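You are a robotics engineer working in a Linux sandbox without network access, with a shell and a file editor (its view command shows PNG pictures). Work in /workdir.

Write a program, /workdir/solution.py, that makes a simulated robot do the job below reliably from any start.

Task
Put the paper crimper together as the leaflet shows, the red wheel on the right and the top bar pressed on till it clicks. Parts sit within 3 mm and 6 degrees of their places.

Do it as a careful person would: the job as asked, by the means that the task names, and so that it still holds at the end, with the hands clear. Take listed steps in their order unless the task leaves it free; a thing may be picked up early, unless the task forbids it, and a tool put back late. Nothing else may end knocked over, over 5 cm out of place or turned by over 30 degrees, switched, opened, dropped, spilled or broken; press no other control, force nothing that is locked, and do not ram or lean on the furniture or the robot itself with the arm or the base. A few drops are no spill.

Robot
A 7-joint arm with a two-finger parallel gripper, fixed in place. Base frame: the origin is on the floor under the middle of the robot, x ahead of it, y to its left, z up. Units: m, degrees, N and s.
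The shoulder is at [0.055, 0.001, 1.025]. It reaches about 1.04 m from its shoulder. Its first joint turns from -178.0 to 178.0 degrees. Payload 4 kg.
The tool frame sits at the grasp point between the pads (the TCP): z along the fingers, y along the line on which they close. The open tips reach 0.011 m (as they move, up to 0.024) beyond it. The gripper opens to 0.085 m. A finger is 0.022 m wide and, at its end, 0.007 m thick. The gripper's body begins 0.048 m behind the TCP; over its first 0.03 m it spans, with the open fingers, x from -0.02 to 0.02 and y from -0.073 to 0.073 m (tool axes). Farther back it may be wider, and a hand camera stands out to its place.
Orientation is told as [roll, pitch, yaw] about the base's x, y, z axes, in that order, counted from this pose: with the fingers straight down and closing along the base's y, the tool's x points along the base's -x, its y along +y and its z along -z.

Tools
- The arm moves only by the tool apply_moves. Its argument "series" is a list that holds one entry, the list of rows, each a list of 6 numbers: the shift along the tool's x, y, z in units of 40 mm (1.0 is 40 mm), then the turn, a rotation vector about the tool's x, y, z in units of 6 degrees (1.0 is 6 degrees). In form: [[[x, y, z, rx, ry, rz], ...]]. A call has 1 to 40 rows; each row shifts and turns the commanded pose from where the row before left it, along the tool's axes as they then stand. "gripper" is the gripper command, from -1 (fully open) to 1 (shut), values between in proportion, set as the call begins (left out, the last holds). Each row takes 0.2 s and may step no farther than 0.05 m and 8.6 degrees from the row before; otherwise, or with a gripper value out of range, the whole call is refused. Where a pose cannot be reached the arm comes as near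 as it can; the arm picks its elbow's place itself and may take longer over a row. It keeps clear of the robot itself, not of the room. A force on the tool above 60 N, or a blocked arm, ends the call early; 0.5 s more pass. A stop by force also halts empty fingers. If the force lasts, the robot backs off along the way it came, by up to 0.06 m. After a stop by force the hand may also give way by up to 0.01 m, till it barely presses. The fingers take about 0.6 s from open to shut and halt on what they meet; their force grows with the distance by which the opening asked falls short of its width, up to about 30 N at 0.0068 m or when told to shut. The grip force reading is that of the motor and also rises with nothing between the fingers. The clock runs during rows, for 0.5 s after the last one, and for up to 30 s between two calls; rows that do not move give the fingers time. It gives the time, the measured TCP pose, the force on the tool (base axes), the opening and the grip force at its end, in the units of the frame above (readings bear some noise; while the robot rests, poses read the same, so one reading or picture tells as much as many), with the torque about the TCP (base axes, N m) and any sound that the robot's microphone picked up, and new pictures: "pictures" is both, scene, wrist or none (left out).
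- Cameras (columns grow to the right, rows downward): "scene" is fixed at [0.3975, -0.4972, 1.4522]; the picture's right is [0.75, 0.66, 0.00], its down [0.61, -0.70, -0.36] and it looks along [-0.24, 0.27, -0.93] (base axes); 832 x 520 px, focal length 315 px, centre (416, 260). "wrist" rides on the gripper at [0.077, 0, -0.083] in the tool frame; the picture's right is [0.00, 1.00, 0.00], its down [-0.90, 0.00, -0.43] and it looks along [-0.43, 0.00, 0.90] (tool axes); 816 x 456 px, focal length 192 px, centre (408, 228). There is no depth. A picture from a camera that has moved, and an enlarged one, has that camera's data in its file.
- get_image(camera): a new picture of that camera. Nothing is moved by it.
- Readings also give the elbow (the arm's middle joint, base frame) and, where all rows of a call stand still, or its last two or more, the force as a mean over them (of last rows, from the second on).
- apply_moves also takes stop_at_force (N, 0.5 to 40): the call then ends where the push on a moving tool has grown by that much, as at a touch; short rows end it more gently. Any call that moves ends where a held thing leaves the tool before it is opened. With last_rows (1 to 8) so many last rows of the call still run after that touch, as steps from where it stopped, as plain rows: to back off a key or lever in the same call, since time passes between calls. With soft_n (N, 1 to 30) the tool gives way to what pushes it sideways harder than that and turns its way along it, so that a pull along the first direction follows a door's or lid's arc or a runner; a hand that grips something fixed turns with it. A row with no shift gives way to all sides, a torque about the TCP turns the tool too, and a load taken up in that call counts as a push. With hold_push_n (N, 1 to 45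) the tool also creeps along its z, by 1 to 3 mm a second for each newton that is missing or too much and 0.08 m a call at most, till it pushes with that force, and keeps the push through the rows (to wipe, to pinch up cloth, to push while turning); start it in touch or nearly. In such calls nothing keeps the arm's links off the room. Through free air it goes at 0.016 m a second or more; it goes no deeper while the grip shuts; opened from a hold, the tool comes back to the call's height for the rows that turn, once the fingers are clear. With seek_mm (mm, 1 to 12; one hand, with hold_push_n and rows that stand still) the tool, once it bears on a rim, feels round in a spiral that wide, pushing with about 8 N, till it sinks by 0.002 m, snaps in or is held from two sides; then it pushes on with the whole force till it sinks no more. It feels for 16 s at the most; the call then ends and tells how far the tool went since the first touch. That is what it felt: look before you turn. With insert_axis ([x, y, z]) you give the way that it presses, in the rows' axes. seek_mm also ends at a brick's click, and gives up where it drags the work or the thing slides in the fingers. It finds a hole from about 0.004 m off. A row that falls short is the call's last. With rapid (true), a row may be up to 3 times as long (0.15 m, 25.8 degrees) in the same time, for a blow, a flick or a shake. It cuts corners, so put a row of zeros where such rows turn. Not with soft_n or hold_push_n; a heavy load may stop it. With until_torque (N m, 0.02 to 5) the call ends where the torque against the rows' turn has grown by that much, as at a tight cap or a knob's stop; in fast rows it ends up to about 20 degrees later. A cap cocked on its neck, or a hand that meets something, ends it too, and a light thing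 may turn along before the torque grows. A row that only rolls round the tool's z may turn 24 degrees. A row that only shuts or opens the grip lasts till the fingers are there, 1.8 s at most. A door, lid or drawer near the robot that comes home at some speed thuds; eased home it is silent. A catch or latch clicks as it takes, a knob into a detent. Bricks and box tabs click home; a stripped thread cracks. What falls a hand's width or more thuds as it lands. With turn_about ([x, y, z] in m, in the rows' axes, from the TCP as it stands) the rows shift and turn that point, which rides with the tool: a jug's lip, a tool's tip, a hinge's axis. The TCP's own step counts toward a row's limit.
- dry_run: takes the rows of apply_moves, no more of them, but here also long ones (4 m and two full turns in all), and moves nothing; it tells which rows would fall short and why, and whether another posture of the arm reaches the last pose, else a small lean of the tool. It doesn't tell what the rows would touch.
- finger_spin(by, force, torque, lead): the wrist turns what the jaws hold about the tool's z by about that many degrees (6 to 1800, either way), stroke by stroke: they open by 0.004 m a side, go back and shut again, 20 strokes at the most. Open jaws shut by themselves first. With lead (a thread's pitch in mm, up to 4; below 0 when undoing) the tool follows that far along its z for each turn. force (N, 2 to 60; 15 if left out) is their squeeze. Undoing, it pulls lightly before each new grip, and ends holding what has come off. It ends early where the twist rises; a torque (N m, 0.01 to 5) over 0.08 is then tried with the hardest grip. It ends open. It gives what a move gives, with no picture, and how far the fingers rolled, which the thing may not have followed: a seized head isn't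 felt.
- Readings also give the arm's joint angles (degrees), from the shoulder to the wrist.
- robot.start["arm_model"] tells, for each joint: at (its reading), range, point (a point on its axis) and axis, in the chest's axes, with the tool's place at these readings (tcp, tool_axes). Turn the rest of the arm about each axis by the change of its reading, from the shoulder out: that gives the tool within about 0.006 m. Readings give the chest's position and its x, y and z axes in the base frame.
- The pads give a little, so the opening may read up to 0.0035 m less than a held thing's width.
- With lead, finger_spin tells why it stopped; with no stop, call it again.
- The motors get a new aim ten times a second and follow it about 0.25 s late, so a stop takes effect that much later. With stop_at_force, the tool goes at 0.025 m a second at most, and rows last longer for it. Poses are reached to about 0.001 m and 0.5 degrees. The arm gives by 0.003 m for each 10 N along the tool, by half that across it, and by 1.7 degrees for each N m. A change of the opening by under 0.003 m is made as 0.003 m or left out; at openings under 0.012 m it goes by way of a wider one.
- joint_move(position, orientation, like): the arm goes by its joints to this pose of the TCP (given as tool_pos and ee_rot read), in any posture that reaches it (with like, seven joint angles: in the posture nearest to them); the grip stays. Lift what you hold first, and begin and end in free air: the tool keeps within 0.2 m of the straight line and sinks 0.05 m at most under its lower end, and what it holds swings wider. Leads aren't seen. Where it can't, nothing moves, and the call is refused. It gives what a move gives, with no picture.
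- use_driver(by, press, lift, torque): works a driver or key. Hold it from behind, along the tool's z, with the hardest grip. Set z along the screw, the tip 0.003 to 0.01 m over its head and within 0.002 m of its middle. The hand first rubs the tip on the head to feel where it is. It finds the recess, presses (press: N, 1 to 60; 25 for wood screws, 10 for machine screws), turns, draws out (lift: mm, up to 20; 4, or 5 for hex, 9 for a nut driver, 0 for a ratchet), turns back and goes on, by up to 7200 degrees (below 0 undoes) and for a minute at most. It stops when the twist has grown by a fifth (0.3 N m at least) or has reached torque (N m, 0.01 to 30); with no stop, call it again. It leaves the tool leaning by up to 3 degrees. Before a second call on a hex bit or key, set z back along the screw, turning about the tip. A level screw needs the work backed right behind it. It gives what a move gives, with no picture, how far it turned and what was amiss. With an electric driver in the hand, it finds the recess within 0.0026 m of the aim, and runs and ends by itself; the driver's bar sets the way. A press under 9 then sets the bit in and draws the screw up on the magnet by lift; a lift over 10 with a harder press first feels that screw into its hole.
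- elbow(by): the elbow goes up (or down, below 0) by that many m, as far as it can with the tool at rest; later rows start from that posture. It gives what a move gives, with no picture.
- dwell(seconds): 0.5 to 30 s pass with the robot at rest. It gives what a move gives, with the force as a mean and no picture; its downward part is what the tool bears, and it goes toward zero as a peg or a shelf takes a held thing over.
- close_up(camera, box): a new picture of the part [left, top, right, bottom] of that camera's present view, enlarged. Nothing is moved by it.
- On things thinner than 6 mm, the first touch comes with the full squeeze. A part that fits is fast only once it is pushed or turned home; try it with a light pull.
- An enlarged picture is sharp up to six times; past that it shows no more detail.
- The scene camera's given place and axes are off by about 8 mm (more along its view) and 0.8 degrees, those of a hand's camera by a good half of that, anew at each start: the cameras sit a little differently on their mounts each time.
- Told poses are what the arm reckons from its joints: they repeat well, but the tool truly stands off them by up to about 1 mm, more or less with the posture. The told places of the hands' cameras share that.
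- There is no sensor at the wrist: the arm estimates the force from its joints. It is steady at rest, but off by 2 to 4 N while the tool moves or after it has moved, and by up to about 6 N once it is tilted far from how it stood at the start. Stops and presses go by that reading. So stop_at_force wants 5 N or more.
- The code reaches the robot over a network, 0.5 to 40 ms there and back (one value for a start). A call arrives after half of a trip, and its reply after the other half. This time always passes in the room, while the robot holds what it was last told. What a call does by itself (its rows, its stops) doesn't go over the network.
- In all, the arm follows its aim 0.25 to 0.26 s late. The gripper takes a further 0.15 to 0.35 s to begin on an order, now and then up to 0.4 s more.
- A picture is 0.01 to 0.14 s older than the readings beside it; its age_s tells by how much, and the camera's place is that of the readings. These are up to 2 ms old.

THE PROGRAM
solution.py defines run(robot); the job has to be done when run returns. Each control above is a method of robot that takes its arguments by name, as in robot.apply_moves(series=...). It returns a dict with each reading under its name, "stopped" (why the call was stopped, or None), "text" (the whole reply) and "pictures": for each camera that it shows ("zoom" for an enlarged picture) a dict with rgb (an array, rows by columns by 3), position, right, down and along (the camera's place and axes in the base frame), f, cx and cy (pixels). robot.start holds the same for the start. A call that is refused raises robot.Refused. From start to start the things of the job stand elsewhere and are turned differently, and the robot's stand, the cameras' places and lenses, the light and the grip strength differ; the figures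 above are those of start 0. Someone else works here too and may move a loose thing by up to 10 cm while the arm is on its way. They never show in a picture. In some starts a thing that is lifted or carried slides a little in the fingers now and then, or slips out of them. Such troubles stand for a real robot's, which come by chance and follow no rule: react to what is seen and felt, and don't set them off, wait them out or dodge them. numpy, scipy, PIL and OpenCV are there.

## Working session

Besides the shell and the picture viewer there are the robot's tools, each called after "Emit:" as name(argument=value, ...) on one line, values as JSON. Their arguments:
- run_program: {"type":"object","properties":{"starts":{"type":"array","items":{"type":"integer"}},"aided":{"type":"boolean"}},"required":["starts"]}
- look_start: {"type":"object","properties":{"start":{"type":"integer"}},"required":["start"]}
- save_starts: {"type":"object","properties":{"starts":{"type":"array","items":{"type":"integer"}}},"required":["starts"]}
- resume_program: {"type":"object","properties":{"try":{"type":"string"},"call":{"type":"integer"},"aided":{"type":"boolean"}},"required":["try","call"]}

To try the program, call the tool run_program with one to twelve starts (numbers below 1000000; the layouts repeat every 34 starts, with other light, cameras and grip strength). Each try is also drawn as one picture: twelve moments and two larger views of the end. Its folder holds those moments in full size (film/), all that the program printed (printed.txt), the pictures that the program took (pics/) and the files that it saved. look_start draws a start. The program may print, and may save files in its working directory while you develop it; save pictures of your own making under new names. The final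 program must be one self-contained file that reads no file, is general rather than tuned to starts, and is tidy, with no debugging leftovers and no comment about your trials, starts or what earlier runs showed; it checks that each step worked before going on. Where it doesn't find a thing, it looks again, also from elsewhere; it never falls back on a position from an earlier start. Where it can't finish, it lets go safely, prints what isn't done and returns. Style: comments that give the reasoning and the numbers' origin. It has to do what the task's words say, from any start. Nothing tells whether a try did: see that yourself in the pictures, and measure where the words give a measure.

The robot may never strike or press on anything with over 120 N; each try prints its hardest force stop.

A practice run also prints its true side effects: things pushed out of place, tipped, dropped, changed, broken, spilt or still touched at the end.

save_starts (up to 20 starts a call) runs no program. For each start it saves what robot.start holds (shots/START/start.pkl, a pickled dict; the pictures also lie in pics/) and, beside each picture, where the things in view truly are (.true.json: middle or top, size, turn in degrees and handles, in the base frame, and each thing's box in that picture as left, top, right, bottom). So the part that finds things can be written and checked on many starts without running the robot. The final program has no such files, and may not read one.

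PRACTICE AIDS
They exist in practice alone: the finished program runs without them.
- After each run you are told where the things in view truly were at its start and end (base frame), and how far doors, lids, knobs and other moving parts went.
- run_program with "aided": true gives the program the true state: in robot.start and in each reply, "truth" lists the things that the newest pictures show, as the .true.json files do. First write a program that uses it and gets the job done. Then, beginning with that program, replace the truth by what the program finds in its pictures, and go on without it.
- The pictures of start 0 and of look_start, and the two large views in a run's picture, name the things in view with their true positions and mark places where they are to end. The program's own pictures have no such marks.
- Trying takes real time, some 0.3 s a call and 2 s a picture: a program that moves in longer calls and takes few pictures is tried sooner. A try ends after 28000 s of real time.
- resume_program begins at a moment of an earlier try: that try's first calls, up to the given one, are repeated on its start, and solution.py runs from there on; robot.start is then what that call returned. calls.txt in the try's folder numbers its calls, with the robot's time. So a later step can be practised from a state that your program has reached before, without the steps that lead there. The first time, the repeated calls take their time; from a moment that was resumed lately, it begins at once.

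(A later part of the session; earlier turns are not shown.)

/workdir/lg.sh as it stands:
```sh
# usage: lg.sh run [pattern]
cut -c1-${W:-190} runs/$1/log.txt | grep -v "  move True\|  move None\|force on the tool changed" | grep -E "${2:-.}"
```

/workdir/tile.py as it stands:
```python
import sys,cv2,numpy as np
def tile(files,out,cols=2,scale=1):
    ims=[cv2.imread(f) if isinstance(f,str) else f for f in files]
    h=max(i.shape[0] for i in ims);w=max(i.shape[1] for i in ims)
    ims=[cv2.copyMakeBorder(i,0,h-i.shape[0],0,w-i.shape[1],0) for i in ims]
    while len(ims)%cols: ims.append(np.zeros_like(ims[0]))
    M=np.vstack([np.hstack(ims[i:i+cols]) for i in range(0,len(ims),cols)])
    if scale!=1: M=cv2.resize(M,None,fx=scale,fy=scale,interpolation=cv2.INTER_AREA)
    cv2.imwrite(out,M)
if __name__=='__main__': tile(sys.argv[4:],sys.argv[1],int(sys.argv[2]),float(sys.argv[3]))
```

Emit:
run_program(starts=[34,35,36,37,38,39,40,41,42,43,44,45])

```text
start 34: the program ran to its end; ended at 268 s after 124 calls; force stops 0; side effects: none; picture: runs/021_start34/film.png
truly, at the start (base frame, m): red-wheeled roller middle [0.525, -0.308, 0.767], turned 23.0 degrees; plain fluted roller middle [0.583, -0.338, 0.767], turned 5.0 degrees; bearing block middle [0.547, -0.467, 0.752], turned 80.0 degrees; bearing block middle [0.257, -0.597, 0.752], turned -118.0 degrees; feed plate middle [0.325, -0.504, 0.75], turned 77.0 degrees; top bar middle [0.222, -0.665, 0.746], turned -47.0 degrees
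truly, at the end (base frame, m): red-wheeled roller middle [0.461, -0.533, 0.774], turned 135.0 degrees; plain fluted roller middle [0.468, -0.524, 0.798], turned -45.0 degrees; bearing block middle [0.428, -0.564, 0.815], turned 45.0 degrees; bearing block middle [0.507, -0.485, 0.815], turned -135.0 degrees; feed plate middle [0.434, -0.491, 0.788], turned -135.0 degrees; top bar middle [0.468, -0.525, 0.834], turned -135.0 degrees; crimper leaflet middle [0.586, -0.618, 0.88], turned -135.0 degrees; roller rest middle [0.556, -0.318, 0.754], turned -127.0 degrees; spindle middle [0.674, -0.142, 0.764], turned -135.0 degrees
The crimper is put together, and the top bar has clicked.
feel ['snap']

start 35: the program ran to its end; ended at 274 s after 139 calls; force stops 0; side effects: none; picture: runs/021_start35/film.png
truly, at the start (base frame, m): red-wheeled roller middle [0.374, 0.452, 0.767], turned 74.0 degrees; plain fluted roller middle [0.434, 0.478, 0.767], turned 56.0 degrees; bearing block middle [0.489, 0.303, 0.752], turned -149.0 degrees; bearing block middle [0.737, 0.138, 0.752], turned 34.0 degrees; feed plate middle [0.527, 0.222, 0.75], turned -30.0 degrees; top bar middle [0.722, 0.234, 0.746], turned -42.0 degrees; spindle middle [0.213, 0.533, 0.764], turned -45.0 degrees; roller rest middle [0.403, 0.47, 0.754], turned -75.0 degrees; spindle rest middle [0.217, 0.528, 0.752], turned -45.0 degrees
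truly, at the end (base frame, m): red-wheeled roller middle [0.603, 0.319, 0.774], turned -135.0 degrees; plain fluted roller middle [0.595, 0.326, 0.798], turned 45.0 degrees; bearing block middle [0.635, 0.287, 0.815], turned -44.0 degrees; bearing block middle [0.556, 0.366, 0.815], turned 135.0 degrees; feed plate middle [0.561, 0.293, 0.788], turned -45.0 degrees; top bar middle [0.595, 0.327, 0.834], turned 135.0 degrees; crimper leaflet middle [0.702, 0.433, 0.88], turned -45.0 degrees; roller rest middle [0.403, 0.47, 0.754], turned -75.0 degrees; spindle middle [0.213, 0.533, 0.764], turned -45.0 degrees; spindle rest middle [0.217, 0.528, 0.752], turned -45.0 degrees
The crimper is put together, and the top bar has clicked.
aside(top b); the part is gone ['snap']

start 36: the program ran to its end; ended at 277 s after 131 calls; force stops 0; side effects: none; picture: runs/021_start36/film.png
truly, at the start (base frame, m): red-wheeled roller middle [0.333, 0.468, 0.767], turned 98.0 degrees; plain fluted roller middle [0.377, 0.516, 0.767], turned 80.0 degrees; bearing block middle [0.464, 0.187, 0.752], turned -25.0 degrees; bearing block middle [0.402, 0.226, 0.752], turned 1.0 degrees; feed plate middle [0.575, 0.132, 0.75], turned 12.0 degrees; top bar middle [0.649, 0.226, 0.746], turned -39.0 degrees; crimper leaflet middle [0.596, 0.468, 0.88], turned -45.0 degrees; roller rest middle [0.352, 0.496, 0.754], turned -52.0 degrees
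truly, at the end (base frame, m): red-wheeled roller middle [0.498, 0.354, 0.774], turned -135.0 degrees; plain fluted roller middle [0.489, 0.363, 0.798], turned 45.0 degrees; bearing block middle [0.45, 0.402, 0.815], turned -45.0 degrees; bearing block middle [0.529, 0.322, 0.815], turned -45.0 degrees; feed plate middle [0.456, 0.328, 0.788], turned -46.0 degrees; top bar middle [0.489, 0.362, 0.834], turned -45.0 degrees; crimper leaflet middle [0.596, 0.468, 0.88], turned -45.0 degrees; roller rest middle [0.351, 0.495, 0.754], turned -52.0 degrees; spindle middle [0.107, 0.568, 0.764], turned -45.0 degrees
The crimper is put together, and the top bar has clicked.
me down round the part ['snap']

start 37: the program ran to its end; ended at 268 s after 134 calls; force stops 0; side effects: none; picture: runs/021_start37/film.png
truly, at the start (base frame, m): red-wheeled roller middle [0.316, 0.335, 0.767], turned 136.0 degrees; plain fluted roller middle [0.322, 0.4, 0.767], turned 118.0 degrees; bearing block middle [0.453, 0.474, 0.752], turned -31.0 degrees; bearing block middle [0.646, 0.395, 0.752], turned -103.0 degrees; feed plate middle [0.63, 0.307, 0.75], turned -26.0 degrees; top bar middle [0.816, 0.395, 0.746], turned -164.0 degrees; roller rest middle [0.314, 0.369, 0.754], turned -14.0 degrees; crimper leaflet middle [0.523, 0.6, 0.88], turned 0.0 degrees; spindle middle [0.124, 0.327, 0.764], turned 0.0 degrees; spindle rest middle [0.13, 0.327, 0.752], turned 0.0 degrees
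truly, at the end (base frame, m): red-wheeled roller middle [0.551, 0.452, 0.774], turned 90.0 degrees; plain fluted roller middle [0.54, 0.452, 0.798], turned -90.0 degrees; bearing block middle [0.596, 0.452, 0.815], turned -180.0 degrees; bearing block middle [0.484, 0.452, 0.815], turned 0.0 degrees; feed plate middle [0.54, 0.404, 0.788], turned 0.0 degrees; top bar middle [0.54, 0.452, 0.834], turned -180.0 degrees; crimper leaflet middle [0.523, 0.6, 0.88], turned 0.0 degrees; roller rest middle [0.314, 0.368, 0.754], turned -14.0 degrees; spindle middle [0.124, 0.327, 0.764], turned 0.0 degrees; spindle rest middle [0.13, 0.327, 0.752], turned 0.0 degrees
The crimper is put together, and the top bar has clicked.
aside(beari); feel ['snap']

start 38: the program ran to its end; ended at 255 s after 122 calls; force stops 0; side effects: none; picture: runs/021_start38/film.png
truly, at the start (base frame, m): red-wheeled roller middle [0.337, 0.434, 0.767], turned 83.0 degrees; plain fluted roller middle [0.391, 0.468, 0.767], turned 65.0 degrees; bearing block middle [0.432, 0.36, 0.752], turned 51.0 degrees; bearing block middle [0.409, 0.313, 0.752], turned 136.0 degrees; feed plate middle [0.572, 0.196, 0.75], turned -38.0 degrees; top bar middle [0.67, 0.237, 0.746], turned -55.0 degrees; roller rest middle [0.362, 0.456, 0.754], turned -67.0 degrees; crimper leaflet middle [0.701, 0.426, 0.88], turned -48.0 degrees
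truly, at the end (base frame, m): red-wheeled roller middle [0.532, 0.389, 0.774], turned 45.0 degrees; plain fluted roller middle [0.525, 0.398, 0.798], turned -135.0 degrees; bearing block middle [0.564, 0.358, 0.815], turned 135.0 degrees; bearing block middle [0.485, 0.437, 0.815], turned 135.0 degrees; feed plate middle [0.491, 0.364, 0.788], turned -45.0 degrees; top bar middle [0.525, 0.397, 0.834], turned -45.0 degrees; crimper leaflet middle [0.701, 0.426, 0.88], turned -48.0 degrees; roller rest middle [0.362, 0.456, 0.754], turned -67.0 degrees; spindle middle [0.142, 0.603, 0.764], turned -45.0 degrees
The crimper is put together, and the top bar has clicked.
feel ['snap']

start 39: the program ran to its end; ended at 279 s after 136 calls; force stops 0; side effects: none; picture: runs/021_start39/film.png
truly, at the start (base frame, m): red-wheeled roller middle [0.44, 0.463, 0.767], turned 97.0 degrees; plain fluted roller middle [0.484, 0.51, 0.767], turned 79.0 degrees; bearing block middle [0.581, 0.458, 0.752], turned -10.0 degrees; bearing block middle [0.705, 0.231, 0.752], turned -78.0 degrees; feed plate middle [0.629, 0.262, 0.75], turned -43.0 degrees; top bar middle [0.769, 0.154, 0.746], turned -55.0 degrees; spindle middle [0.283, 0.603, 0.764], turned -45.0 degrees; roller rest middle [0.458, 0.491, 0.754], turned -52.0 degrees; spindle rest middle [0.288, 0.599, 0.752], turned -45.0 degrees
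truly, at the end (base frame, m): red-wheeled roller middle [0.674, 0.39, 0.774], turned 45.0 degrees; plain fluted roller middle [0.666, 0.397, 0.798], turned 45.0 degrees; bearing block middle [0.706, 0.357, 0.815], turned -45.0 degrees; bearing block middle [0.626, 0.437, 0.815], turned -45.0 degrees; feed plate middle [0.632, 0.364, 0.788], turned -45.0 degrees; top bar middle [0.666, 0.397, 0.834], turned -45.0 degrees; crimper leaflet middle [0.765, 0.493, 0.88], turned -47.0 degrees; roller rest middle [0.457, 0.49, 0.754], turned -52.0 degrees; spindle middle [0.283, 0.603, 0.764], turned -45.0 degrees
The crimper is put together, and the top bar has clicked.
aside(beari); feel x2; slid(top b) ['snap']

start 40: the program ran to its end; ended at 284 s after 138 calls; force stops 0; side effects: none; picture: runs/021_start40/film.png
truly, at the start (base frame, m): red-wheeled roller middle [0.314, 0.429, 0.767], turned 102.0 degrees; plain fluted roller middle [0.355, 0.48, 0.767], turned 84.0 degrees; bearing block middle [0.47, 0.298, 0.752], turned 78.0 degrees; bearing block middle [0.45, 0.508, 0.752], turned -111.0 degrees; feed plate middle [0.548, 0.211, 0.75], turned -171.0 degrees; top bar middle [0.6, 0.339, 0.746], turned -35.0 degrees; spindle middle [0.107, 0.639, 0.764], turned -45.0 degrees; spindle rest middle [0.111, 0.634, 0.752], turned -45.0 degrees; roller rest middle [0.331, 0.458, 0.754], turned -48.0 degrees
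truly, at the end (base frame, m): red-wheeled roller middle [0.497, 0.425, 0.774], turned 45.0 degrees; plain fluted roller middle [0.489, 0.433, 0.798], turned 45.0 degrees; bearing block middle [0.45, 0.472, 0.815], turned 135.0 degrees; bearing block middle [0.529, 0.393, 0.815], turned -45.0 degrees; feed plate middle [0.455, 0.399, 0.788], turned -45.0 degrees; top bar middle [0.489, 0.433, 0.834], turned 135.0 degrees; crimper leaflet middle [0.633, 0.512, 0.88], turned -45.0 degrees; roller rest middle [0.331, 0.459, 0.754], turned -48.0 degrees; spindle middle [0.107, 0.639, 0.764], turned -45.0 degrees
The crimper is put together, and the top bar has clicked.
aside(top b) ['snap']

start 41: the program ran to its end; ended at 325 s after 161 calls; force stops 0; side effects: none; picture: runs/021_start41/film.png
truly, at the start (base frame, m): red-wheeled roller middle [0.438, 0.472, 0.767], turned 131.0 degrees; plain fluted roller middle [0.449, 0.536, 0.767], turned 113.0 degrees; bearing block middle [0.336, 0.433, 0.752], turned -19.0 degrees; bearing block middle [0.598, 0.26, 0.752], turned 2.0 degrees; feed plate middle [0.704, 0.106, 0.75], turned -11.0 degrees; top bar middle [0.732, 0.231, 0.746], turned 146.0 degrees; spindle middle [0.248, 0.568, 0.764], turned -45.0 degrees; spindle rest middle [0.252, 0.564, 0.752], turned -45.0 degrees; roller rest middle [0.439, 0.506, 0.754], turned -19.0 degrees
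truly, at the end (base frame, m): red-wheeled roller middle [0.638, 0.354, 0.774], turned 45.0 degrees; plain fluted roller middle [0.631, 0.362, 0.798], turned -135.0 degrees; bearing block middle [0.591, 0.402, 0.815], turned -45.0 degrees; bearing block middle [0.67, 0.322, 0.815], turned -45.0 degrees; feed plate middle [0.597, 0.329, 0.788], turned -45.0 degrees; top bar middle [0.631, 0.362, 0.834], turned 135.0 degrees; crimper leaflet middle [0.741, 0.47, 0.88], turned -45.0 degrees; roller rest middle [0.438, 0.506, 0.754], turned -19.0 degrees; spindle middle [0.248, 0.568, 0.764], turned -45.0 degrees
The crimper is put together, and the top bar has clicked.
he part was not lifted; id(beari 1.0); stopped on the way; id(feed  1.0); slid(feed ) ['snap']

start 42: the program ran to its end; ended at 300 s after 150 calls; force stops 0; side effects: none; picture: runs/021_start42/film.png
truly, at the start (base frame, m): red-wheeled roller middle [0.395, 0.52, 0.767], turned 94.0 degrees; plain fluted roller middle [0.441, 0.566, 0.767], turned 76.0 degrees; bearing block middle [0.475, 0.279, 0.752], turned -139.0 degrees; bearing block middle [0.68, 0.263, 0.752], turned -68.0 degrees; feed plate middle [0.759, 0.183, 0.75], turned -176.0 degrees; top bar middle [0.6, 0.266, 0.746], turned 52.0 degrees; roller rest middle [0.415, 0.547, 0.754], turned -55.0 degrees; spindle middle [0.213, 0.603, 0.764], turned -45.0 degrees; spindle rest middle [0.217, 0.599, 0.752], turned -45.0 degrees
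truly, at the end (base frame, m): red-wheeled roller middle [0.603, 0.39, 0.774], turned -135.0 degrees; plain fluted roller middle [0.595, 0.397, 0.798], turned 45.0 degrees; bearing block middle [0.635, 0.358, 0.815], turned -45.0 degrees; bearing block middle [0.555, 0.437, 0.815], turned -45.0 degrees; feed plate middle [0.561, 0.364, 0.788], turned -45.0 degrees; top bar middle [0.595, 0.397, 0.834], turned -45.0 degrees; crimper leaflet middle [0.687, 0.511, 0.88], turned -47.0 degrees; roller rest middle [0.414, 0.547, 0.754], turned -55.0 degrees; spindle middle [0.213, 0.603, 0.764], turned -45.0 degrees
The crimper is put together, and the top bar has clicked.
aside(top b); aside(feed ) ['snap']

start 43: the program ran to its end; ended at 267 s after 131 calls; force stops 0; side effects: none; picture: runs/021_start43/film.png
truly, at the start (base frame, m): red-wheeled roller middle [0.425, 0.497, 0.767], turned 132.0 degrees; plain fluted roller middle [0.434, 0.561, 0.767], turned 114.0 degrees; bearing block middle [0.519, 0.378, 0.752], turned -69.0 degrees; bearing block middle [0.519, 0.448, 0.752], turned 131.0 degrees; feed plate middle [0.731, 0.198, 0.75], turned -6.0 degrees; top bar middle [0.637, 0.309, 0.746], turned 43.0 degrees; spindle middle [0.248, 0.639, 0.764], turned -45.0 degrees; spindle rest middle [0.253, 0.634, 0.752], turned -45.0 degrees; roller rest middle [0.425, 0.53, 0.754], turned -17.0 degrees
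truly, at the end (base frame, m): red-wheeled roller middle [0.639, 0.425, 0.774], turned 45.0 degrees; plain fluted roller middle [0.63, 0.433, 0.798], turned 45.0 degrees; bearing block middle [0.591, 0.472, 0.815], turned -45.0 degrees; bearing block middle [0.671, 0.393, 0.815], turned 135.0 degrees; feed plate middle [0.597, 0.399, 0.788], turned -45.0 degrees; top bar middle [0.631, 0.433, 0.834], turned -45.0 degrees; crimper leaflet middle [0.738, 0.523, 0.88], turned -48.0 degrees; roller rest middle [0.425, 0.53, 0.754], turned -17.0 degrees; spindle middle [0.248, 0.639, 0.764], turned -45.0 degrees; spindle rest middle [0.253, 0.634, 0.752], turned -45.0 degrees
The crimper is put together, and the top bar has clicked.
aside(top b); stopped on the way; feel ['snap']

start 44: the program ran to its end; ended at 649 s after 233 calls; force stops 0; side effects: none; picture: runs/021_start44/film.png
truly, at the start (base frame, m): red-wheeled roller middle [0.377, 0.48, 0.767], turned 111.0 degrees; plain fluted roller middle [0.408, 0.537, 0.767], turned 93.0 degrees; bearing block middle [0.499, 0.464, 0.752], turned 122.0 degrees; bearing block middle [0.542, 0.268, 0.752], turned 21.0 degrees; feed plate middle [0.762, 0.126, 0.75], turned -160.0 degrees; top bar middle [0.681, 0.262, 0.746], turned -45.0 degrees; roller rest middle [0.388, 0.512, 0.754], turned -39.0 degrees; spindle middle [0.213, 0.603, 0.764], turned -45.0 degrees; crimper leaflet middle [0.73, 0.457, 0.88], turned -46.0 degrees; spindle rest middle [0.217, 0.599, 0.752], turned -45.0 degrees
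truly, at the end (base frame, m): red-wheeled roller middle [0.602, 0.39, 0.774], turned 45.0 degrees; plain fluted roller middle [0.596, 0.398, 0.798], turned -135.0 degrees; bearing block middle [0.635, 0.358, 0.815], turned -45.0 degrees; bearing block middle [0.556, 0.437, 0.815], turned -45.0 degrees; feed plate middle [0.561, 0.364, 0.788], turned -45.0 degrees; top bar middle [0.595, 0.397, 0.834], turned -45.0 degrees; crimper leaflet middle [0.73, 0.457, 0.88], turned -46.0 degrees; roller rest middle [0.388, 0.514, 0.754], turned -40.0 degrees; spindle middle [0.213, 0.603, 0.764], turned -45.0 degrees
The crimper is put together, and the top bar has clicked.
he part was not lifted x3; id(beari 0.0) x2; aside(beari) x3; id(beari -0.0); stopped on the way x2; id(beari 1.0); aside(feed ) ['snap']

start 45: the program ran to its end; ended at 313 s after 144 calls; force stops 0; side effects: none; picture: runs/021_start45/film.png
truly, at the start (base frame, m): red-wheeled roller middle [0.314, 0.613, 0.767], turned 124.0 degrees; plain fluted roller middle [0.331, 0.675, 0.767], turned 107.0 degrees; bearing block middle [0.376, 0.493, 0.752], turned -47.0 degrees; bearing block middle [0.36, 0.401, 0.752], turned -156.0 degrees; feed plate middle [0.451, 0.373, 0.75], turned 152.0 degrees; top bar middle [0.613, 0.363, 0.746], turned -20.0 degrees; crimper leaflet middle [0.59, 0.608, 0.88], turned -44.0 degrees
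truly, at the end (base frame, m): red-wheeled roller middle [0.498, 0.496, 0.774], turned -135.0 degrees; plain fluted roller middle [0.489, 0.504, 0.798], turned -135.0 degrees; bearing block middle [0.529, 0.464, 0.815], turned -45.0 degrees; bearing block middle [0.449, 0.543, 0.815], turned 135.0 degrees; feed plate middle [0.456, 0.47, 0.788], turned -45.0 degrees; top bar middle [0.489, 0.503, 0.834], turned 135.0 degrees; crimper leaflet middle [0.59, 0.608, 0.88], turned -44.0 degrees; roller rest middle [0.318, 0.647, 0.754], turned -25.0 degrees; spindle middle [0.107, 0.709, 0.764], turned -45.0 degrees
The crimper is put together, and the top bar has clicked.
he part was not lifted; id(beari 1.0) ['snap']
```

```bash
cd /workdir && for s in 34 37 38 39 43; do echo == $s; grep -B6 -A2 FEEL runs/021_start$s/log.txt | cut -c1-200; done
```

```text
== 34
[208s c47] hold e0.86 c0.98 s0.95 [-0.1 0.3 120.8|-0.1 -0.0 -179.9] nom e0.86 max e0.86 slid [ 0.2  0.4 -0.7] [-0.1 -0.  -0. ] d30
[210s c48]   move True [0.9 1.2 134.8|-0.0 0.1 -179.9] gap 43.9 F [0.2, 0.7, -0.6] j [-56  59 -13  43  11  79 -87]   
[210s c48] hold e0.87 c0.98 s0.96 [0.7 1.0 109.9|-0.3 -0.0 -179.9] nom e0.87 max e0.87 slid [ 0.1 -0.3 -0. ] [-0.2 -0.1  0. ] d31
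[211s c48]   move True [1.2 1.1 131.3|-0.0 -0.0 -179.9] gap 43.9 F [0.3, 0.1, -0.7] j [-56  59 -12  44  11  78 -87]   
[212s c48]   move False [0.7 0.9 124.5|0.1 -0.0 180.0] gap 43.9 F [-0.5, 0.9, -0.3] j [-57  59 -14  44  12  78 -88] stopped in row 5: the force on the tool changed by as much a  
[212s c48] PUT [0.2 0.5 88.5|-0.0 -0.0 180.0] short 11.1
[230s c48] FEEL [-0.1 0.7 114.2|0.5 -0.1 -179.9] None
[232s c48]   move None [0.2 0.7 114.1|0.6 -0.0 -179.9] gap 52.0 F [0.7, 1.2, 0.7] j [-56  60 -11  44  10  77 -87]   
[233s c48]   move True [-0.8 -2.2 150.4|0.7 -0.4 -179.4] gap 52.0 F [-0.2, -0.8, -0.3] j [-56  58 -11  41   9  82 -86]   
== 37
[203s c50] hold e0.92 c0.95 s0.82 [0.1 -48.6 65.9|-0.2 -0.4 -0.0] nom e0.92 max e0.92 slid [-0.3 -0.4  0.7] [-0.1 -0.2  0. ] d29
[204s c50]   move True [-41.5 -47.6 86.9|-0.1 0.2 -90.1] gap 8.8 F [0.6, 0.6, 1.5] j [40 50 -4 70  3 60 45]   
[204s c50] hold e0.89 c0.93 s0.82 [-0.3 -47.8 53.0|0.3 -0.1 0.0] nom e0.89 max e0.89 slid [-0.1  0.2 -0. ] [0.2 0.  0.1] d30
[205s c50]   move True [-40.7 -47.2 84.3|-0.1 0.2 -90.1] gap 8.8 F [1.4, -0.1, 2.0] j [40 51 -4 70  3 60 45]   
[207s c50]   move False [-40.4 -47.9 76.9|-0.1 -0.0 -90.4] gap 8.8 F [-0.2, -1.0, 0.3] j [41 51 -4 70  4 59 45] stopped in row 5: the force on the tool changed by as much a  
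[207s c50] PUT [0.0 -48.1 37.9|0.0 0.0 0.0] short 5.1
[224s c50] FEEL [-42.9 -49.6 69.6|4.2 3.0 -89.9] None
[226s c50]   move None [-43.1 -49.5 69.9|4.2 2.9 -89.9] gap 16.8 F [-0.1, -0.3, 0.1] j [41 48 -4 78  5 49 43]   
[228s c50]   move True [-44.1 -49.8 104.4|3.8 2.7 -89.4] gap 16.8 F [0.3, 1.1, -0.6] j [40 46 -5 76  5 54 44]   
== 38
[177s c49] hold e0.87 c0.94 s0.90 [0.4 -49.1 65.8|-0.2 -0.2 0.0] nom e0.87 max e0.87 slid [-0.1 -0.9  0.5] [-0.3 -0.2 -0. ] d25
[178s c50]   move True [-41.8 -46.7 87.8|-0.4 0.4 -90.0] gap 8.9 F [0.3, -1.3, -0.8] j [48 46  6 79 -6 55  5]   
[178s c50] hold e0.85 c0.93 s0.91 [-0.1 -47.5 53.2|0.1 0.3 -0.1] nom e0.85 max e0.85 slid [ 0.3 -0.2 -0.3] [ 0.   0.1 -0.1] d26
[179s c50]   move True [-41.9 -47.0 84.1|-0.4 0.4 -90.0] gap 8.9 F [0.0, -0.8, -0.3] j [48 46  6 79 -6 54  5]   
[181s c50]   move False [-41.7 -47.2 76.9|-0.1 0.2 -89.9] gap 8.9 F [-1.5, -0.2, -0.3] j [48 47  6 80 -6 54  5] stopped in row 5: the force on the tool changed by as much a  
[181s c50] PUT [0.2 -47.9 37.7|-0.0 0.0 0.0] short 4.8
[198s c50] FEEL [-41.9 -48.2 70.9|-0.3 1.5 -89.3] None
[200s c50]   move None [-41.9 -48.5 71.0|-0.3 1.5 -89.3] gap 16.8 F [-0.2, -0.8, -0.7] j [47 46  5 82 -5 50  5]   
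[202s c50]   move True [-42.6 -48.6 107.0|-0.3 1.6 -89.7] gap 16.8 F [-1.0, 0.0, -0.6] j [47 44  5 80 -5 55  5]   
== 39
[193s c48] hold e0.82 c0.95 s0.91 [-0.3 -48.5 64.8|-0.3 -0.3 -0.1] nom e0.82 max e0.82 slid [-0.   0.2  0.3] [-0.3 -0.2  0. ] d29
[194s c48]   move True [-42.0 -48.8 86.8|-0.4 0.2 -90.1] gap 8.7 F [-0.7, -0.6, -2.4] j [36 61  1 46 -2 73 10]   
[194s c48] hold e0.82 c0.93 s0.92 [-0.3 -48.2 52.5|-0.1 0.2 -0.1] nom e0.82 max e0.82 slid [0.3 0.4 0.2] [ 0.1 -0.  -0. ] d30
[196s c48]   move True [-41.9 -48.1 84.7|-0.4 0.2 -90.1] gap 8.7 F [-0.6, -0.1, -2.5] j [36 61  1 46 -2 73 10]   
[197s c48]   move False [-41.6 -48.5 77.0|-0.1 0.1 -90.0] gap 9.2 F [-1.0, -0.9, -2.1] j [36 62  1 46 -1 72 10] stopped in row 5: the force on the tool changed by as much a  
[197s c48] PUT [0.2 -47.7 38.0|0.0 0.0 0.1] short 4.9
[215s c48] FEEL [-41.7 -50.1 70.6|1.3 1.4 -90.3] None
[216s c48]   move None [-41.8 -49.8 70.6|1.2 1.4 -90.2] gap 16.8 F [0.7, 0.8, 0.7] j [37 60  2 50  0 68  9]   
[218s c48]   move True [-34.0 -56.3 103.0|1.8 0.1 -90.7] gap 16.8 F [3.8, 0.0, -2.2] j [36 59  2 48  0 73  8]   
--
[233s c54] hold e0.85 c0.97 s0.95 [-2.0 -2.5 118.6|-2.2 -0.5 179.8] nom e0.39 max e0.85 slid [ 5.5 -0.4  0.9] [-0.3 -0.8 -0.2] d34
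[240s c54]   move True [5.4 -3.2 130.1|-1.8 10.8 179.7] gap 44.0 F [3.1, 0.5, -1.9] j [ 40  68  18  25  -6  85 -79]   
[240s c54] hold e0.89 c0.96 s0.95 [3.4 -2.2 106.0|-2.1 -0.1 179.8] nom e0.89 max e0.89 slid [-0.   0.2 -0.2] [-0.1 -0.  -0. ] d35
[241s c54]   move True [5.7 -3.0 127.6|-1.8 10.8 179.7] gap 44.0 F [3.6, 0.8, -1.6] j [ 40  68  18  25  -6  84 -79]   
[242s c54]   move False [5.3 -2.3 125.5|-1.8 11.0 179.6] gap 44.0 F [2.8, 0.5, 0.0] j [ 41  68  18  25  -6  84 -79] stopped in row 4: the force on the tool changed by as much a  
[242s c54] PUT [0.8 0.1 88.5|-2.5 -0.0 -180.0] short 12.9
[247s c54] FEEL [2.4 -0.1 113.5|0.4 10.3 -179.7] stopped in row 2: it sank and bears again, or is held from two sides; the commanded pose is now the measured one
[248s c54]   move None [2.4 -0.2 113.5|0.4 10.3 -179.7] gap 52.4 F [2.5, -0.6, -0.5] j [ 39  73  18  14  -6  92 -80]   
[250s c54]   move True [0.9 -10.0 153.5|0.4 10.3 -179.7] gap 52.1 F [1.9, 2.4, -1.7] j [ 40  69  18  16  -6  94 -79]   
== 43
[223s c61] hold e0.83 c0.98 s0.95 [-0.4 -0.0 119.5|2.6 2.3 0.1] nom e0.83 max e0.83 slid [-0.5  0.1 -1.4] [ 0.1  2.3 -0.1] d34
[224s c61]   move True [-20.2 -0.8 133.5|-2.2 2.6 179.9] gap 43.9 F [0.7, 0.9, 0.5] j [ 42  66  11  26  -8  85 -82]   
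[224s c61] hold e0.86 c0.98 s1.00 [0.7 0.1 109.0|2.3 -0.2 0.0] nom e0.86 max e0.86 slid [ 0.2 -0.1 -0. ] [-0.   0.1  0.1] d35
[226s c62]   move True [-20.1 -0.7 131.1|-2.3 2.6 179.9] gap 43.9 F [1.0, 1.0, 0.4] j [ 42  66  11  27  -8  85 -82]   
[227s c62]   move False [-20.5 -0.7 123.8|-2.2 2.6 -180.0] gap 43.9 F [-0.7, 0.7, -0.4] j [ 42  66  11  27  -8  84 -82] stopped in row 5: the force on the tool changed by as much a  
[227s c62] PUT [0.4 0.3 88.5|2.5 0.0 0.0] short 10.8
[245s c62] FEEL [-21.8 -0.1 113.6|-0.6 3.3 179.2] None
[246s c62]   move None [-21.8 -0.1 112.9|-0.6 3.1 179.2] gap 52.1 F [-0.5, -0.1, 1.5] j [ 42  70  11  22  -8  88 -84]   
[248s c62]   move True [-23.6 -1.3 145.8|-0.3 3.6 177.3] gap 52.1 F [-0.4, 0.4, 0.7] j [ 42  70  12  15  -8  94 -86]   
```

```bash
cd /workdir && for s in 36 43; do echo == $s; grep -B6 -A3 SETBACK runs/021_start$s/log.txt | cut -c1-260; done; echo; W=200 sh lg.sh 021_start44 | grep -v "stock" | sed -n 12,80p
```

```text
== 36
[144s c43]   move True [33.8 -158.1 96.3|0.2 0.1 -44.6] gap 34.9 F [0.7, -0.5, 0.0] j [ 29  30  -6 111   5  39  52]   
[144s c44] refind bearing block e0.95 c0.94 s1.00 [34.2 -158.0 0.4|0.0 0.0 45.9] d18
[145s c44]   move True [33.7 -157.9 66.6|0.2 0.1 -44.1] gap 34.9 F [0.7, -0.2, -0.9] j [ 30  34  -5 112   5  34  53]   
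[147s c44]   move True [33.8 -157.6 36.6|0.2 0.1 -44.2] gap 34.4 F [0.5, -1.9, -0.8] j [ 30  37  -4 113   5  29  52]   
[147s c44] refind bearing block None d19
[149s c44]   move True [34.3 -157.6 96.5|0.2 0.2 -44.2] gap 34.4 F [-0.4, -0.7, -2.2] j [ 29  30  -6 111   5  39  53]   
[149s c44] SETBACK the fingers did not come down round the part
[151s c44]   move True [34.0 -157.6 139.7|0.2 0.2 -44.2] gap 34.9 F [2.1, -1.5, -1.7] j [ 28  26  -7 108   4  46  54]   
[154s c44]   move True [-129.9 -110.5 259.8|0.1 10.1 -90.0] gap 84.8 F [1.0, -0.5, -1.4] j [ 52  16  -6  97   4  57 -15]   
[157s c44]   move True [130.2 -109.8 259.4|-0.0 10.1 -90.0] gap 84.8 F [-0.7, -0.1, -1.9] j [22 20  1 92 -5 59 27]   
== 43
[47s c19]   move True [90.9 -102.6 54.1|0.1 -0.1 -91.8] gap 60.0 F [0.3, -0.3, 2.4] j [26 58 -5 59  5 63 13]   
[50s c19]   move True [91.5 -102.6 23.8|0.1 -0.1 -91.8] gap 60.0 F [-0.2, -1.3, 1.7] j [26 61 -5 60  5 59 12]   
[50s c19] refind top bar e0.90 c0.99 s1.00 [91.9 -82.6 -0.0|0.0 -0.0 88.2] d04
[52s c19]   move None [91.3 -102.6 23.8|0.1 -0.1 -91.7] gap 43.9 F [0.2, -1.3, 1.6] j [26 61 -5 60  5 59 12]   
[53s c19]   move True [92.0 -102.1 84.2|0.1 -0.1 -91.7] gap 43.9 F [0.1, -1.2, -0.8] j [25 56 -5 58  5 66 13]   
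[55s c19]   move False [100.0 -99.9 124.8|0.1 0.3 -102.4] gap 30.7 F [-0.5, 0.3, 0.4] j [26 54 -3 54  3 71  4] stopped in row 4: the held thing left the tool; the commande  
[55s c19] SETBACK stopped on the way
[55s c19]   move None [100.0 -100.0 124.8|0.1 0.2 -102.3] gap 0.0 F [-0.7, 0.2, 0.4] j [26 54 -3 54  3 71  4]   
[56s c19]   move True [100.2 -100.4 140.6|0.1 0.3 -102.3] gap 0.0 F [0.4, 0.6, -0.3] j [26 53 -3 53  3 74  4]   
[60s c19]   move True [-130.0 -110.3 260.5|-0.1 10.1 -90.1] gap 85.2 F [0.0, 0.1, 0.6] j [45 35 -7 67  5 68 -7]   

[102s c38] hold e0.73 c0.92 s0.86 [-0.3 0.4 113.1|-0.2 -0.3 -0.0] nom e0.73 max e0.73 slid [-0.2  0.  -0.3] [-0.1 -0.3 -0.2] d10
[108s c42] hold e0.68 c0.94 s0.86 [0.0 0.6 101.5|0.1 0.0 -0.1] nom e0.68 max e0.70 slid [ 0.   0.1 -0.1] [-0.1 -0.1 -0.1] d11
[117s c42] PUT [-0.0 0.3 58.2|0.0 -0.0 -0.0] short -0.1
[120s c43] seated True e0.77 c0.99 s0.86 [-0.2 0.4 58.1|0.2 -0.0 0.1] d12
[120s c43] TAKE bearing block [53.5 -129.2 0.0|0.0 -0.0 65.9] cost 17 pitch 0 w 0.0187 gap 0.035
[126s c43] refind bearing block e0.96 c0.94 s1.00 [53.5 -129.1 0.7|0.0 -0.0 65.6] d13
[129s c44] refind bearing block e0.97 c0.96 s1.00 [53.5 -129.0 0.6|0.0 -0.0 65.6] d14
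[136s c48] hold e0.79 c0.93 s0.87 [-55.9 0.3 109.2|0.3 -0.0 0.1] nom e0.79 max e0.80 slid [ 0.1 -0.2  0.9] [ 0.3  0.1 -0. ] d15
[142s c49] hold e0.87 c0.95 s0.87 [-56.3 0.1 96.0|0.2 -0.2 0.3] nom e0.87 max e0.87 slid [-0.4  0.2  0.1] [ 0.  -0.2  0.1] d16
[146s c49] PUT [-56.1 -0.2 63.1|-0.0 0.0 0.1] short 0.1
[148s c49] seated True e0.91 c0.89 s0.69 [-56.3 0.1 63.3|1.3 0.1 -0.0] d17
[148s c49] TAKE bearing block [-115.4 -21.5 -0.0|0.0 -0.0 167.5] cost 38 pitch 10 w 0.0187 gap 0.035
[151s c49] refind bearing block e0.94 c0.75 s1.00 [-115.6 -21.0 1.1|-0.0 -0.0 167.0] d18
[155s c49] refind bearing block e0.98 c0.94 s1.00 [-115.3 -21.1 0.8|-0.0 -0.0 167.2] d19
[158s c49]   move False [-117.3 -30.6 99.7|-0.0 9.9 -103.1] gap 0.0 F [-0.7, 0.3, 1.7] j [ 52  48   7  74  -4  49 -13] stopped in row 7: the held thing left the tool; the commande  
[158s c49] SETBACK the part was not lifted
[189s c65] IDENT bearing block [-105.5 -64.5 30.0|0.0 0.0 45.1] e0.77 c0.65 s1.00 [-111.8 -50.3 10.5|90.0 0.0 8.6] ['d22', 'd23', 'd24']
[189s c65] ASIDE bearing block [-111.8 -50.3 10.5|90.0 0.0 8.6]
[189s c66] TAKE bearing block [-111.8 -50.3 10.5|90.0 0.0 8.6] cost 46 pitch -45 w 0.0187 gap 0.035
[206s c66] refind bearing block e0.99 c0.93 s1.00 [-110.7 -51.5 9.4|90.0 -0.0 8.3] d25
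[210s c67] refind bearing block e0.98 c0.80 s1.00 [-110.8 -51.3 9.3|90.0 -0.0 8.4] d26
[212s c67]   move False [-107.2 -81.9 73.2|0.0 -44.8 98.1] gap 0.0 F [-1.0, 0.8, 1.5] j [ -1  72 -71 121 -45 -54 -90] stopped in row 5: the held thing left the tool; the commande  
[212s c67] SETBACK the part was not lifted
[259s c112] IDENT bearing block [-113.1 -73.5 30.0|0.0 0.0 45.1] e0.79 c0.55 s1.00 [-120.4 -60.8 11.0|90.0 0.0 31.3] ['d29', 'd30', 'd31']
[259s c113] ASIDE bearing block [-120.4 -60.8 11.0|90.0 0.0 31.3]
[259s c114] TAKE bearing block [-120.4 -60.8 11.0|90.0 0.0 31.3] cost 46 pitch -45 w 0.0187 gap 0.035
[299s c114] refind bearing block e0.99 c0.91 s1.00 [-119.1 -61.3 10.2|90.0 -0.0 31.3] d32
[302s c114] refind bearing block e0.98 c0.79 s1.00 [-119.4 -61.3 10.0|90.0 -0.0 31.4] d33
[305s c114]   move False [-103.0 -87.9 86.1|-0.1 -45.0 121.2] gap 0.0 F [-2.2, 0.6, 3.4] j [  40   43   15  116 -109   42  -35] stopped in row 6: the held thing left the tool; the commande  
[305s c114] SETBACK the part was not lifted
[358s c168] IDENT bearing block [-131.8 -100.3 30.0|0.0 0.0 45.1] e0.60 c0.76 s1.00 [-136.6 -86.5 10.4|79.1 90.0 0.0] ['d36', 'd37', 'd38']
[358s c169] ASIDE bearing block [-136.6 -86.5 10.4|79.1 90.0 0.0]
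[358s c169] TAKE bearing block [-136.6 -86.5 10.4|79.1 90.0 0.0] cost 93 pitch -45 w 0.02 gap 0.026
[398s c170] refind bearing block e1.00 c0.96 s1.00 [-135.3 -86.7 9.5|153.2 90.0 73.7] d39
[402s c170] refind bearing block e0.96 c0.79 s1.00 [-135.6 -86.7 9.3|161.4 90.0 82.3] d40
[412s c170]   move False [-119.6 -113.6 86.2|19.2 0.8 -71.3] gap 19.9 F [-0.1, 0.6, 0.2] j [  71   45   22   89 -175  -45 -175]   ['out of reach, approached as far as the arm can: row 30 (row 30: join
[412s c170] SETBACK stopped on the way
[418s c170]   move False [-128.1 -115.6 86.9|16.2 -36.4 70.5] gap 0.0 F [-0.7, 0.1, 1.9] j [  75   42   40  126 -131   34  -74] stopped in row 26: the held thing left the tool; the command  
[418s c170] SETBACK stopped on the way
[478s c222] IDENT bearing block [-155.8 -85.5 30.0|0.0 0.0 45.1] e0.78 c0.63 s0.93 [-157.4 -85.6 1.2|3.5 0.2 94.4] ['d43', 'd44', 'd45']
[478s c223] TAKE bearing block [-157.4 -85.6 1.2|3.5 0.2 94.4] cost 45 pitch 0 w 0.0187 gap 0.035
[518s c223] refind bearing block e0.98 c0.89 s1.00 [-157.0 -85.8 0.9|3.5 0.2 95.0] d46
[521s c223] refind bearing block e0.98 c0.97 s1.00 [-156.7 -85.7 0.7|3.5 0.2 95.0] d47
[528s c224] hold e0.84 c0.92 s0.88 [55.9 -0.1 107.8|0.6 -0.1 179.6] nom e0.84 max e0.84 slid [ 0.4 -0.4 -0.1] [ 0.4 -0.  -0.2] d48
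[530s c224] hold e0.88 c0.93 s0.89 [55.9 0.5 95.8|-0.2 -0.1 179.8] nom e0.88 max e0.88 slid [-0.1  0.   0.1] [ 0.  -0.2 -0.2] d49
[534s c224] PUT [56.0 -0.1 63.1|0.0 0.0 -180.0] short 0.4
[536s c224] seated True e0.97 c0.86 s0.80 [56.2 0.0 63.4|-0.6 0.4 -180.0] d50
[536s c224] ASIDE feed plate [311.0 -74.1 -0.6|-0.0 0.0 -115.5]
[536s c225] TAKE feed plate [311.0 -74.1 -0.6|-0.0 0.0 -115.5] cost 16 pitch 0 w 0.05 gap 0.066
[541s c225] refind feed plate e0.84 c0.99 s1.00 [310.3 -74.0 -0.5|-0.0 0.0 -115.4] d51
[544s c225] refind feed plate e0.84 c0.98 s1.00 [310.3 -74.2 -0.5|-0.0 0.0 -115.4] d52
[553s c229] hold e0.77 c0.99 s0.96 [298.8 -80.4 31.2|-0.2 -0.1 89.5] nom e0.77 max e0.86 slid [-0.1  0.6  0.2] [-0.3  0.  -0.6] d53
[558s c229] hold e0.86 c0.99 s0.96 [299.9 -80.5 20.0|0.1 0.3 90.0] nom e0.86 max e0.86 slid [ 0.  -0.2 -0.1] [0.  0.1 0. ] d54
[561s c229] PUT [300.0 -80.0 0.0|0.0 0.0 90.0] short -0.3
[565s c229] TAKE feed plate [300.0 -80.0 0.0|0.0 0.0 90.0] cost 29 pitch 0 w 0.0085 gap 0.025
[573s c229] refind feed plate e0.84 c0.99 s1.00 [300.2 -79.6 -0.5|-0.0 0.0 89.9] d55
[576s c230] refind feed plate e0.87 c0.99 s0.86 [300.0 -79.4 -0.5|-0.0 -0.0 90.0] d56
[584s c230] hold e0.89 c0.95 s0.87 [-0.8 -48.2 65.6|-0.1 -0.2 0.4] nom e0.89 max e0.89 slid [-0.3  0.1 -0. ] [-0.3 -0.2 -0. ] d57
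[586s c230] hold e0.89 c0.96 s0.91 [-0.0 -48.8 52.7|0.2 0.1 -0.1] nom e0.89 max e0.89 slid [ 0.3 -0.1 -0.2] [ 0.1 -0.  -0. ] d58
[589s c230] PUT [0.1 -48.1 38.0|0.0 0.0 0.0] short -1.1
[591s c230] seated True e0.89 c0.95 s0.98 [0.0 -48.6 36.8|0.1 0.1 -0.4] d59
[591s c231] TAKE top bar [156.8 -34.8 0.2|-0.0 -0.0 179.8] cost 5 pitch 0 w 0.044 gap 0.06
[595s c231] refind top bar e0.76 c1.00 s1.00 [156.6 -34.6 0.1|-0.0 -0.0 179.8] d60
[599s c231] refind top bar e0.84 c0.98 s1.00 [156.5 -34.7 -0.1|-0.0 -0.0 179.8] d61
[605s c235] hold e0.80 c0.97 s1.00 [-0.1 0.2 120.9|0.1 -0.2 179.9] nom e0.80 max e0.80 slid [ 0.3  0.  -0.5] [ 0.1 -0.1  0. ] d62
[611s c240] hold e0.79 c0.98 s0.96 [0.6 0.4 109.5|0.1 -0.1 180.0] nom e0.79 max e0.81 slid [-0.2 -0.3  0. ] [-0.1  0.2  0. ] d63
[618s c240] PUT [0.4 0.4 88.4|-0.0 -0.0 -180.0] short 1.1
[621s c240] seated True e0.82 c0.99 s1.00 [0.2 0.5 89.3|-0.1 -0.3 179.9] d64
[639s c240] INSPECT red-wheeled roller False e0.61 c0.78 s0.27 [0.5 -1.3 32.9|0.0 0.5 1.3] d65
```

```bash
cd /workdir && W=330 sh lg.sh 021_start36 "stock|TAKE" | cut -c1-330; python tile.py v/a.png 2 0.8 runs/021_start36/d18_refind.jpg runs/021_start36/d19_refind.jpg; cat t14.py
```

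```text
[33s c19] stock red-w[-195.5 -35.1 27.1|-0.0 0.0 -6.2] plain[-187.8 28.8 26.7|0.0 -0.0 173.1] rolle[-191.8 -2.6 -0.7|0.0 -0.0 173.1] feed [222.8 -101.9 0.0|0.0 0.0 57.0] beari[34.3 -158.2 0.0|-0.0 0.0 45.3] beari[105.5 -141.7 -0.0|0.0 -0.0 -160.5] top b[208.8 16.1 0.1|0.0 -0.0 -174.2] ['d01', 'd02'] [237.0 71.0 -0.0|0.0 0.0 0.0]
[33s c19] TAKE red-wheeled roller [-195.5 -35.1 27.1|-0.0 0.0 -6.2] cost 5 pitch 0 w 0.024 gap 0.04
[83s c30] TAKE plain roller [-187.8 28.8 26.7|0.0 -0.0 173.1] cost 12 pitch 0 w 0.024 gap 0.04
[118s c42] TAKE bearing block [105.5 -141.7 -0.0|0.0 -0.0 -160.5] cost 15 pitch 0 w 0.0187 gap 0.035
[140s c43] TAKE bearing block [34.3 -158.2 0.0|-0.0 0.0 45.3] cost 16 pitch 0 w 0.0187 gap 0.035
[157s c54] stock rolle[-192.1 -3.8 -0.3|0.0 0.0 172.8] feed [222.7 -102.0 -0.0|0.0 0.0 57.1] beari[119.2 -164.4 -0.1|-0.0 0.0 51.9] top b[208.6 16.5 0.2|0.0 -0.0 -173.7] ['d20', 'd21'] [234.0 71.0 -0.0|0.0 0.0 0.0] {-90: 199, 0: 448}
[157s c54] TAKE bearing block [119.2 -164.4 -0.1|-0.0 0.0 51.9] cost 16 pitch 0 w 0.0187 gap 0.035
[190s c56] TAKE feed plate [222.7 -102.0 -0.0|0.0 0.0 57.1] cost 28 pitch 0 w 0.0085 gap 0.025
[221s c66] TAKE top bar [208.6 16.5 0.2|0.0 -0.0 -173.7] cost 13 pitch 0 w 0.044 gap 0.054
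exec(open('t13.py').read().split("if __name__")[0])
rng=np.random.default_rng(int(sys.argv[1]));ki=int(sys.argv[2]);N=int(sys.argv[3])
res=collections.Counter()
for n in range(N):
    s=int(rng.choice([0,1,2,3,4,5,6,7,8,9,11]));j=mkjob(s);b=j.bench
    step=STEPS[ki];kind=step.kind
    for st in STEPS[:ki]:
        b.loose[st.kind]=b.loose[st.kind][1:];b.fitted.append((st.kind,b.frame@st.seat))
    T0=b.loose[kind][0];b.replace(kind,T0,None)
    while True:
        S=[S for S in kind.stances if S is not IN_REST];si=rng.integers(len(S));S=S[si]
        c=T0[:3,3]*(1,1,0)+b.level*UP if rng.random()<0.5 else b.frame[:3,3]
        T=pose(c+np.r_[rng.uniform(-.11,.11,2),0],rot('z',rng.uniform(0,360)))@S
        q=apply(inv(b.frame)@T,kind.shape.skin)
        if kind is BLOCK and np.all((abs(q[:,0])<70)&(q[:,1]<.044)&(q[:,1]>-.082)&(abs(q[:,0])<.07)): T=raised(T,0.0082)
        pts=apply(T,kind.shape.skin)
        if b.margin(pts*(1,1,0)+b.level*UP).min()>0.002 and all(sh.clearance(apply(inv(U),pts),0.003)>0.0001 for sh,U in b.things()) and kind.shape.clearance(apply(inv(T),b.obstacles()),.003)>0: break
    b.replace(kind,None,T);o=[];t0=time.time();first=rel(b,T)
    for _ in range(6):
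        p=Planner(j.arm,b,T)
        if p.straight_in(step,T): o.append('in');break
        plan=p.elsewhere(step,T) if p.toppling(kind,T) is None else None
        if plan: o.append('aside');U=plan[1]
        else:
            plan=p.push(kind,T)
            if not plan: o.append('FAIL');break
            o.append('push');d=(plan[2]-plan[0])[:3,3];U=shifted(T,d-0.004*unit(d));d=p.toppling(kind,T)
            if d is not None:
                o[-1]='topple';foot=b.under(T[:3,3]);R=Rotation.from_rotvec(np.pi/2*np.cross(UP,d)).as_matrix();U=pose(foot-R@foot,R)@T
        b.replace(kind,T,U);T=U
    res[(int(si),' '.join(o))]+=1
    if o[-1]!='in' or time.time()-t0>40: print(s,si,first,o,rel(b,T),f'{time.time()-t0:.0f}s',flush=True)
print(kind.name,sorted(res.items()))
```

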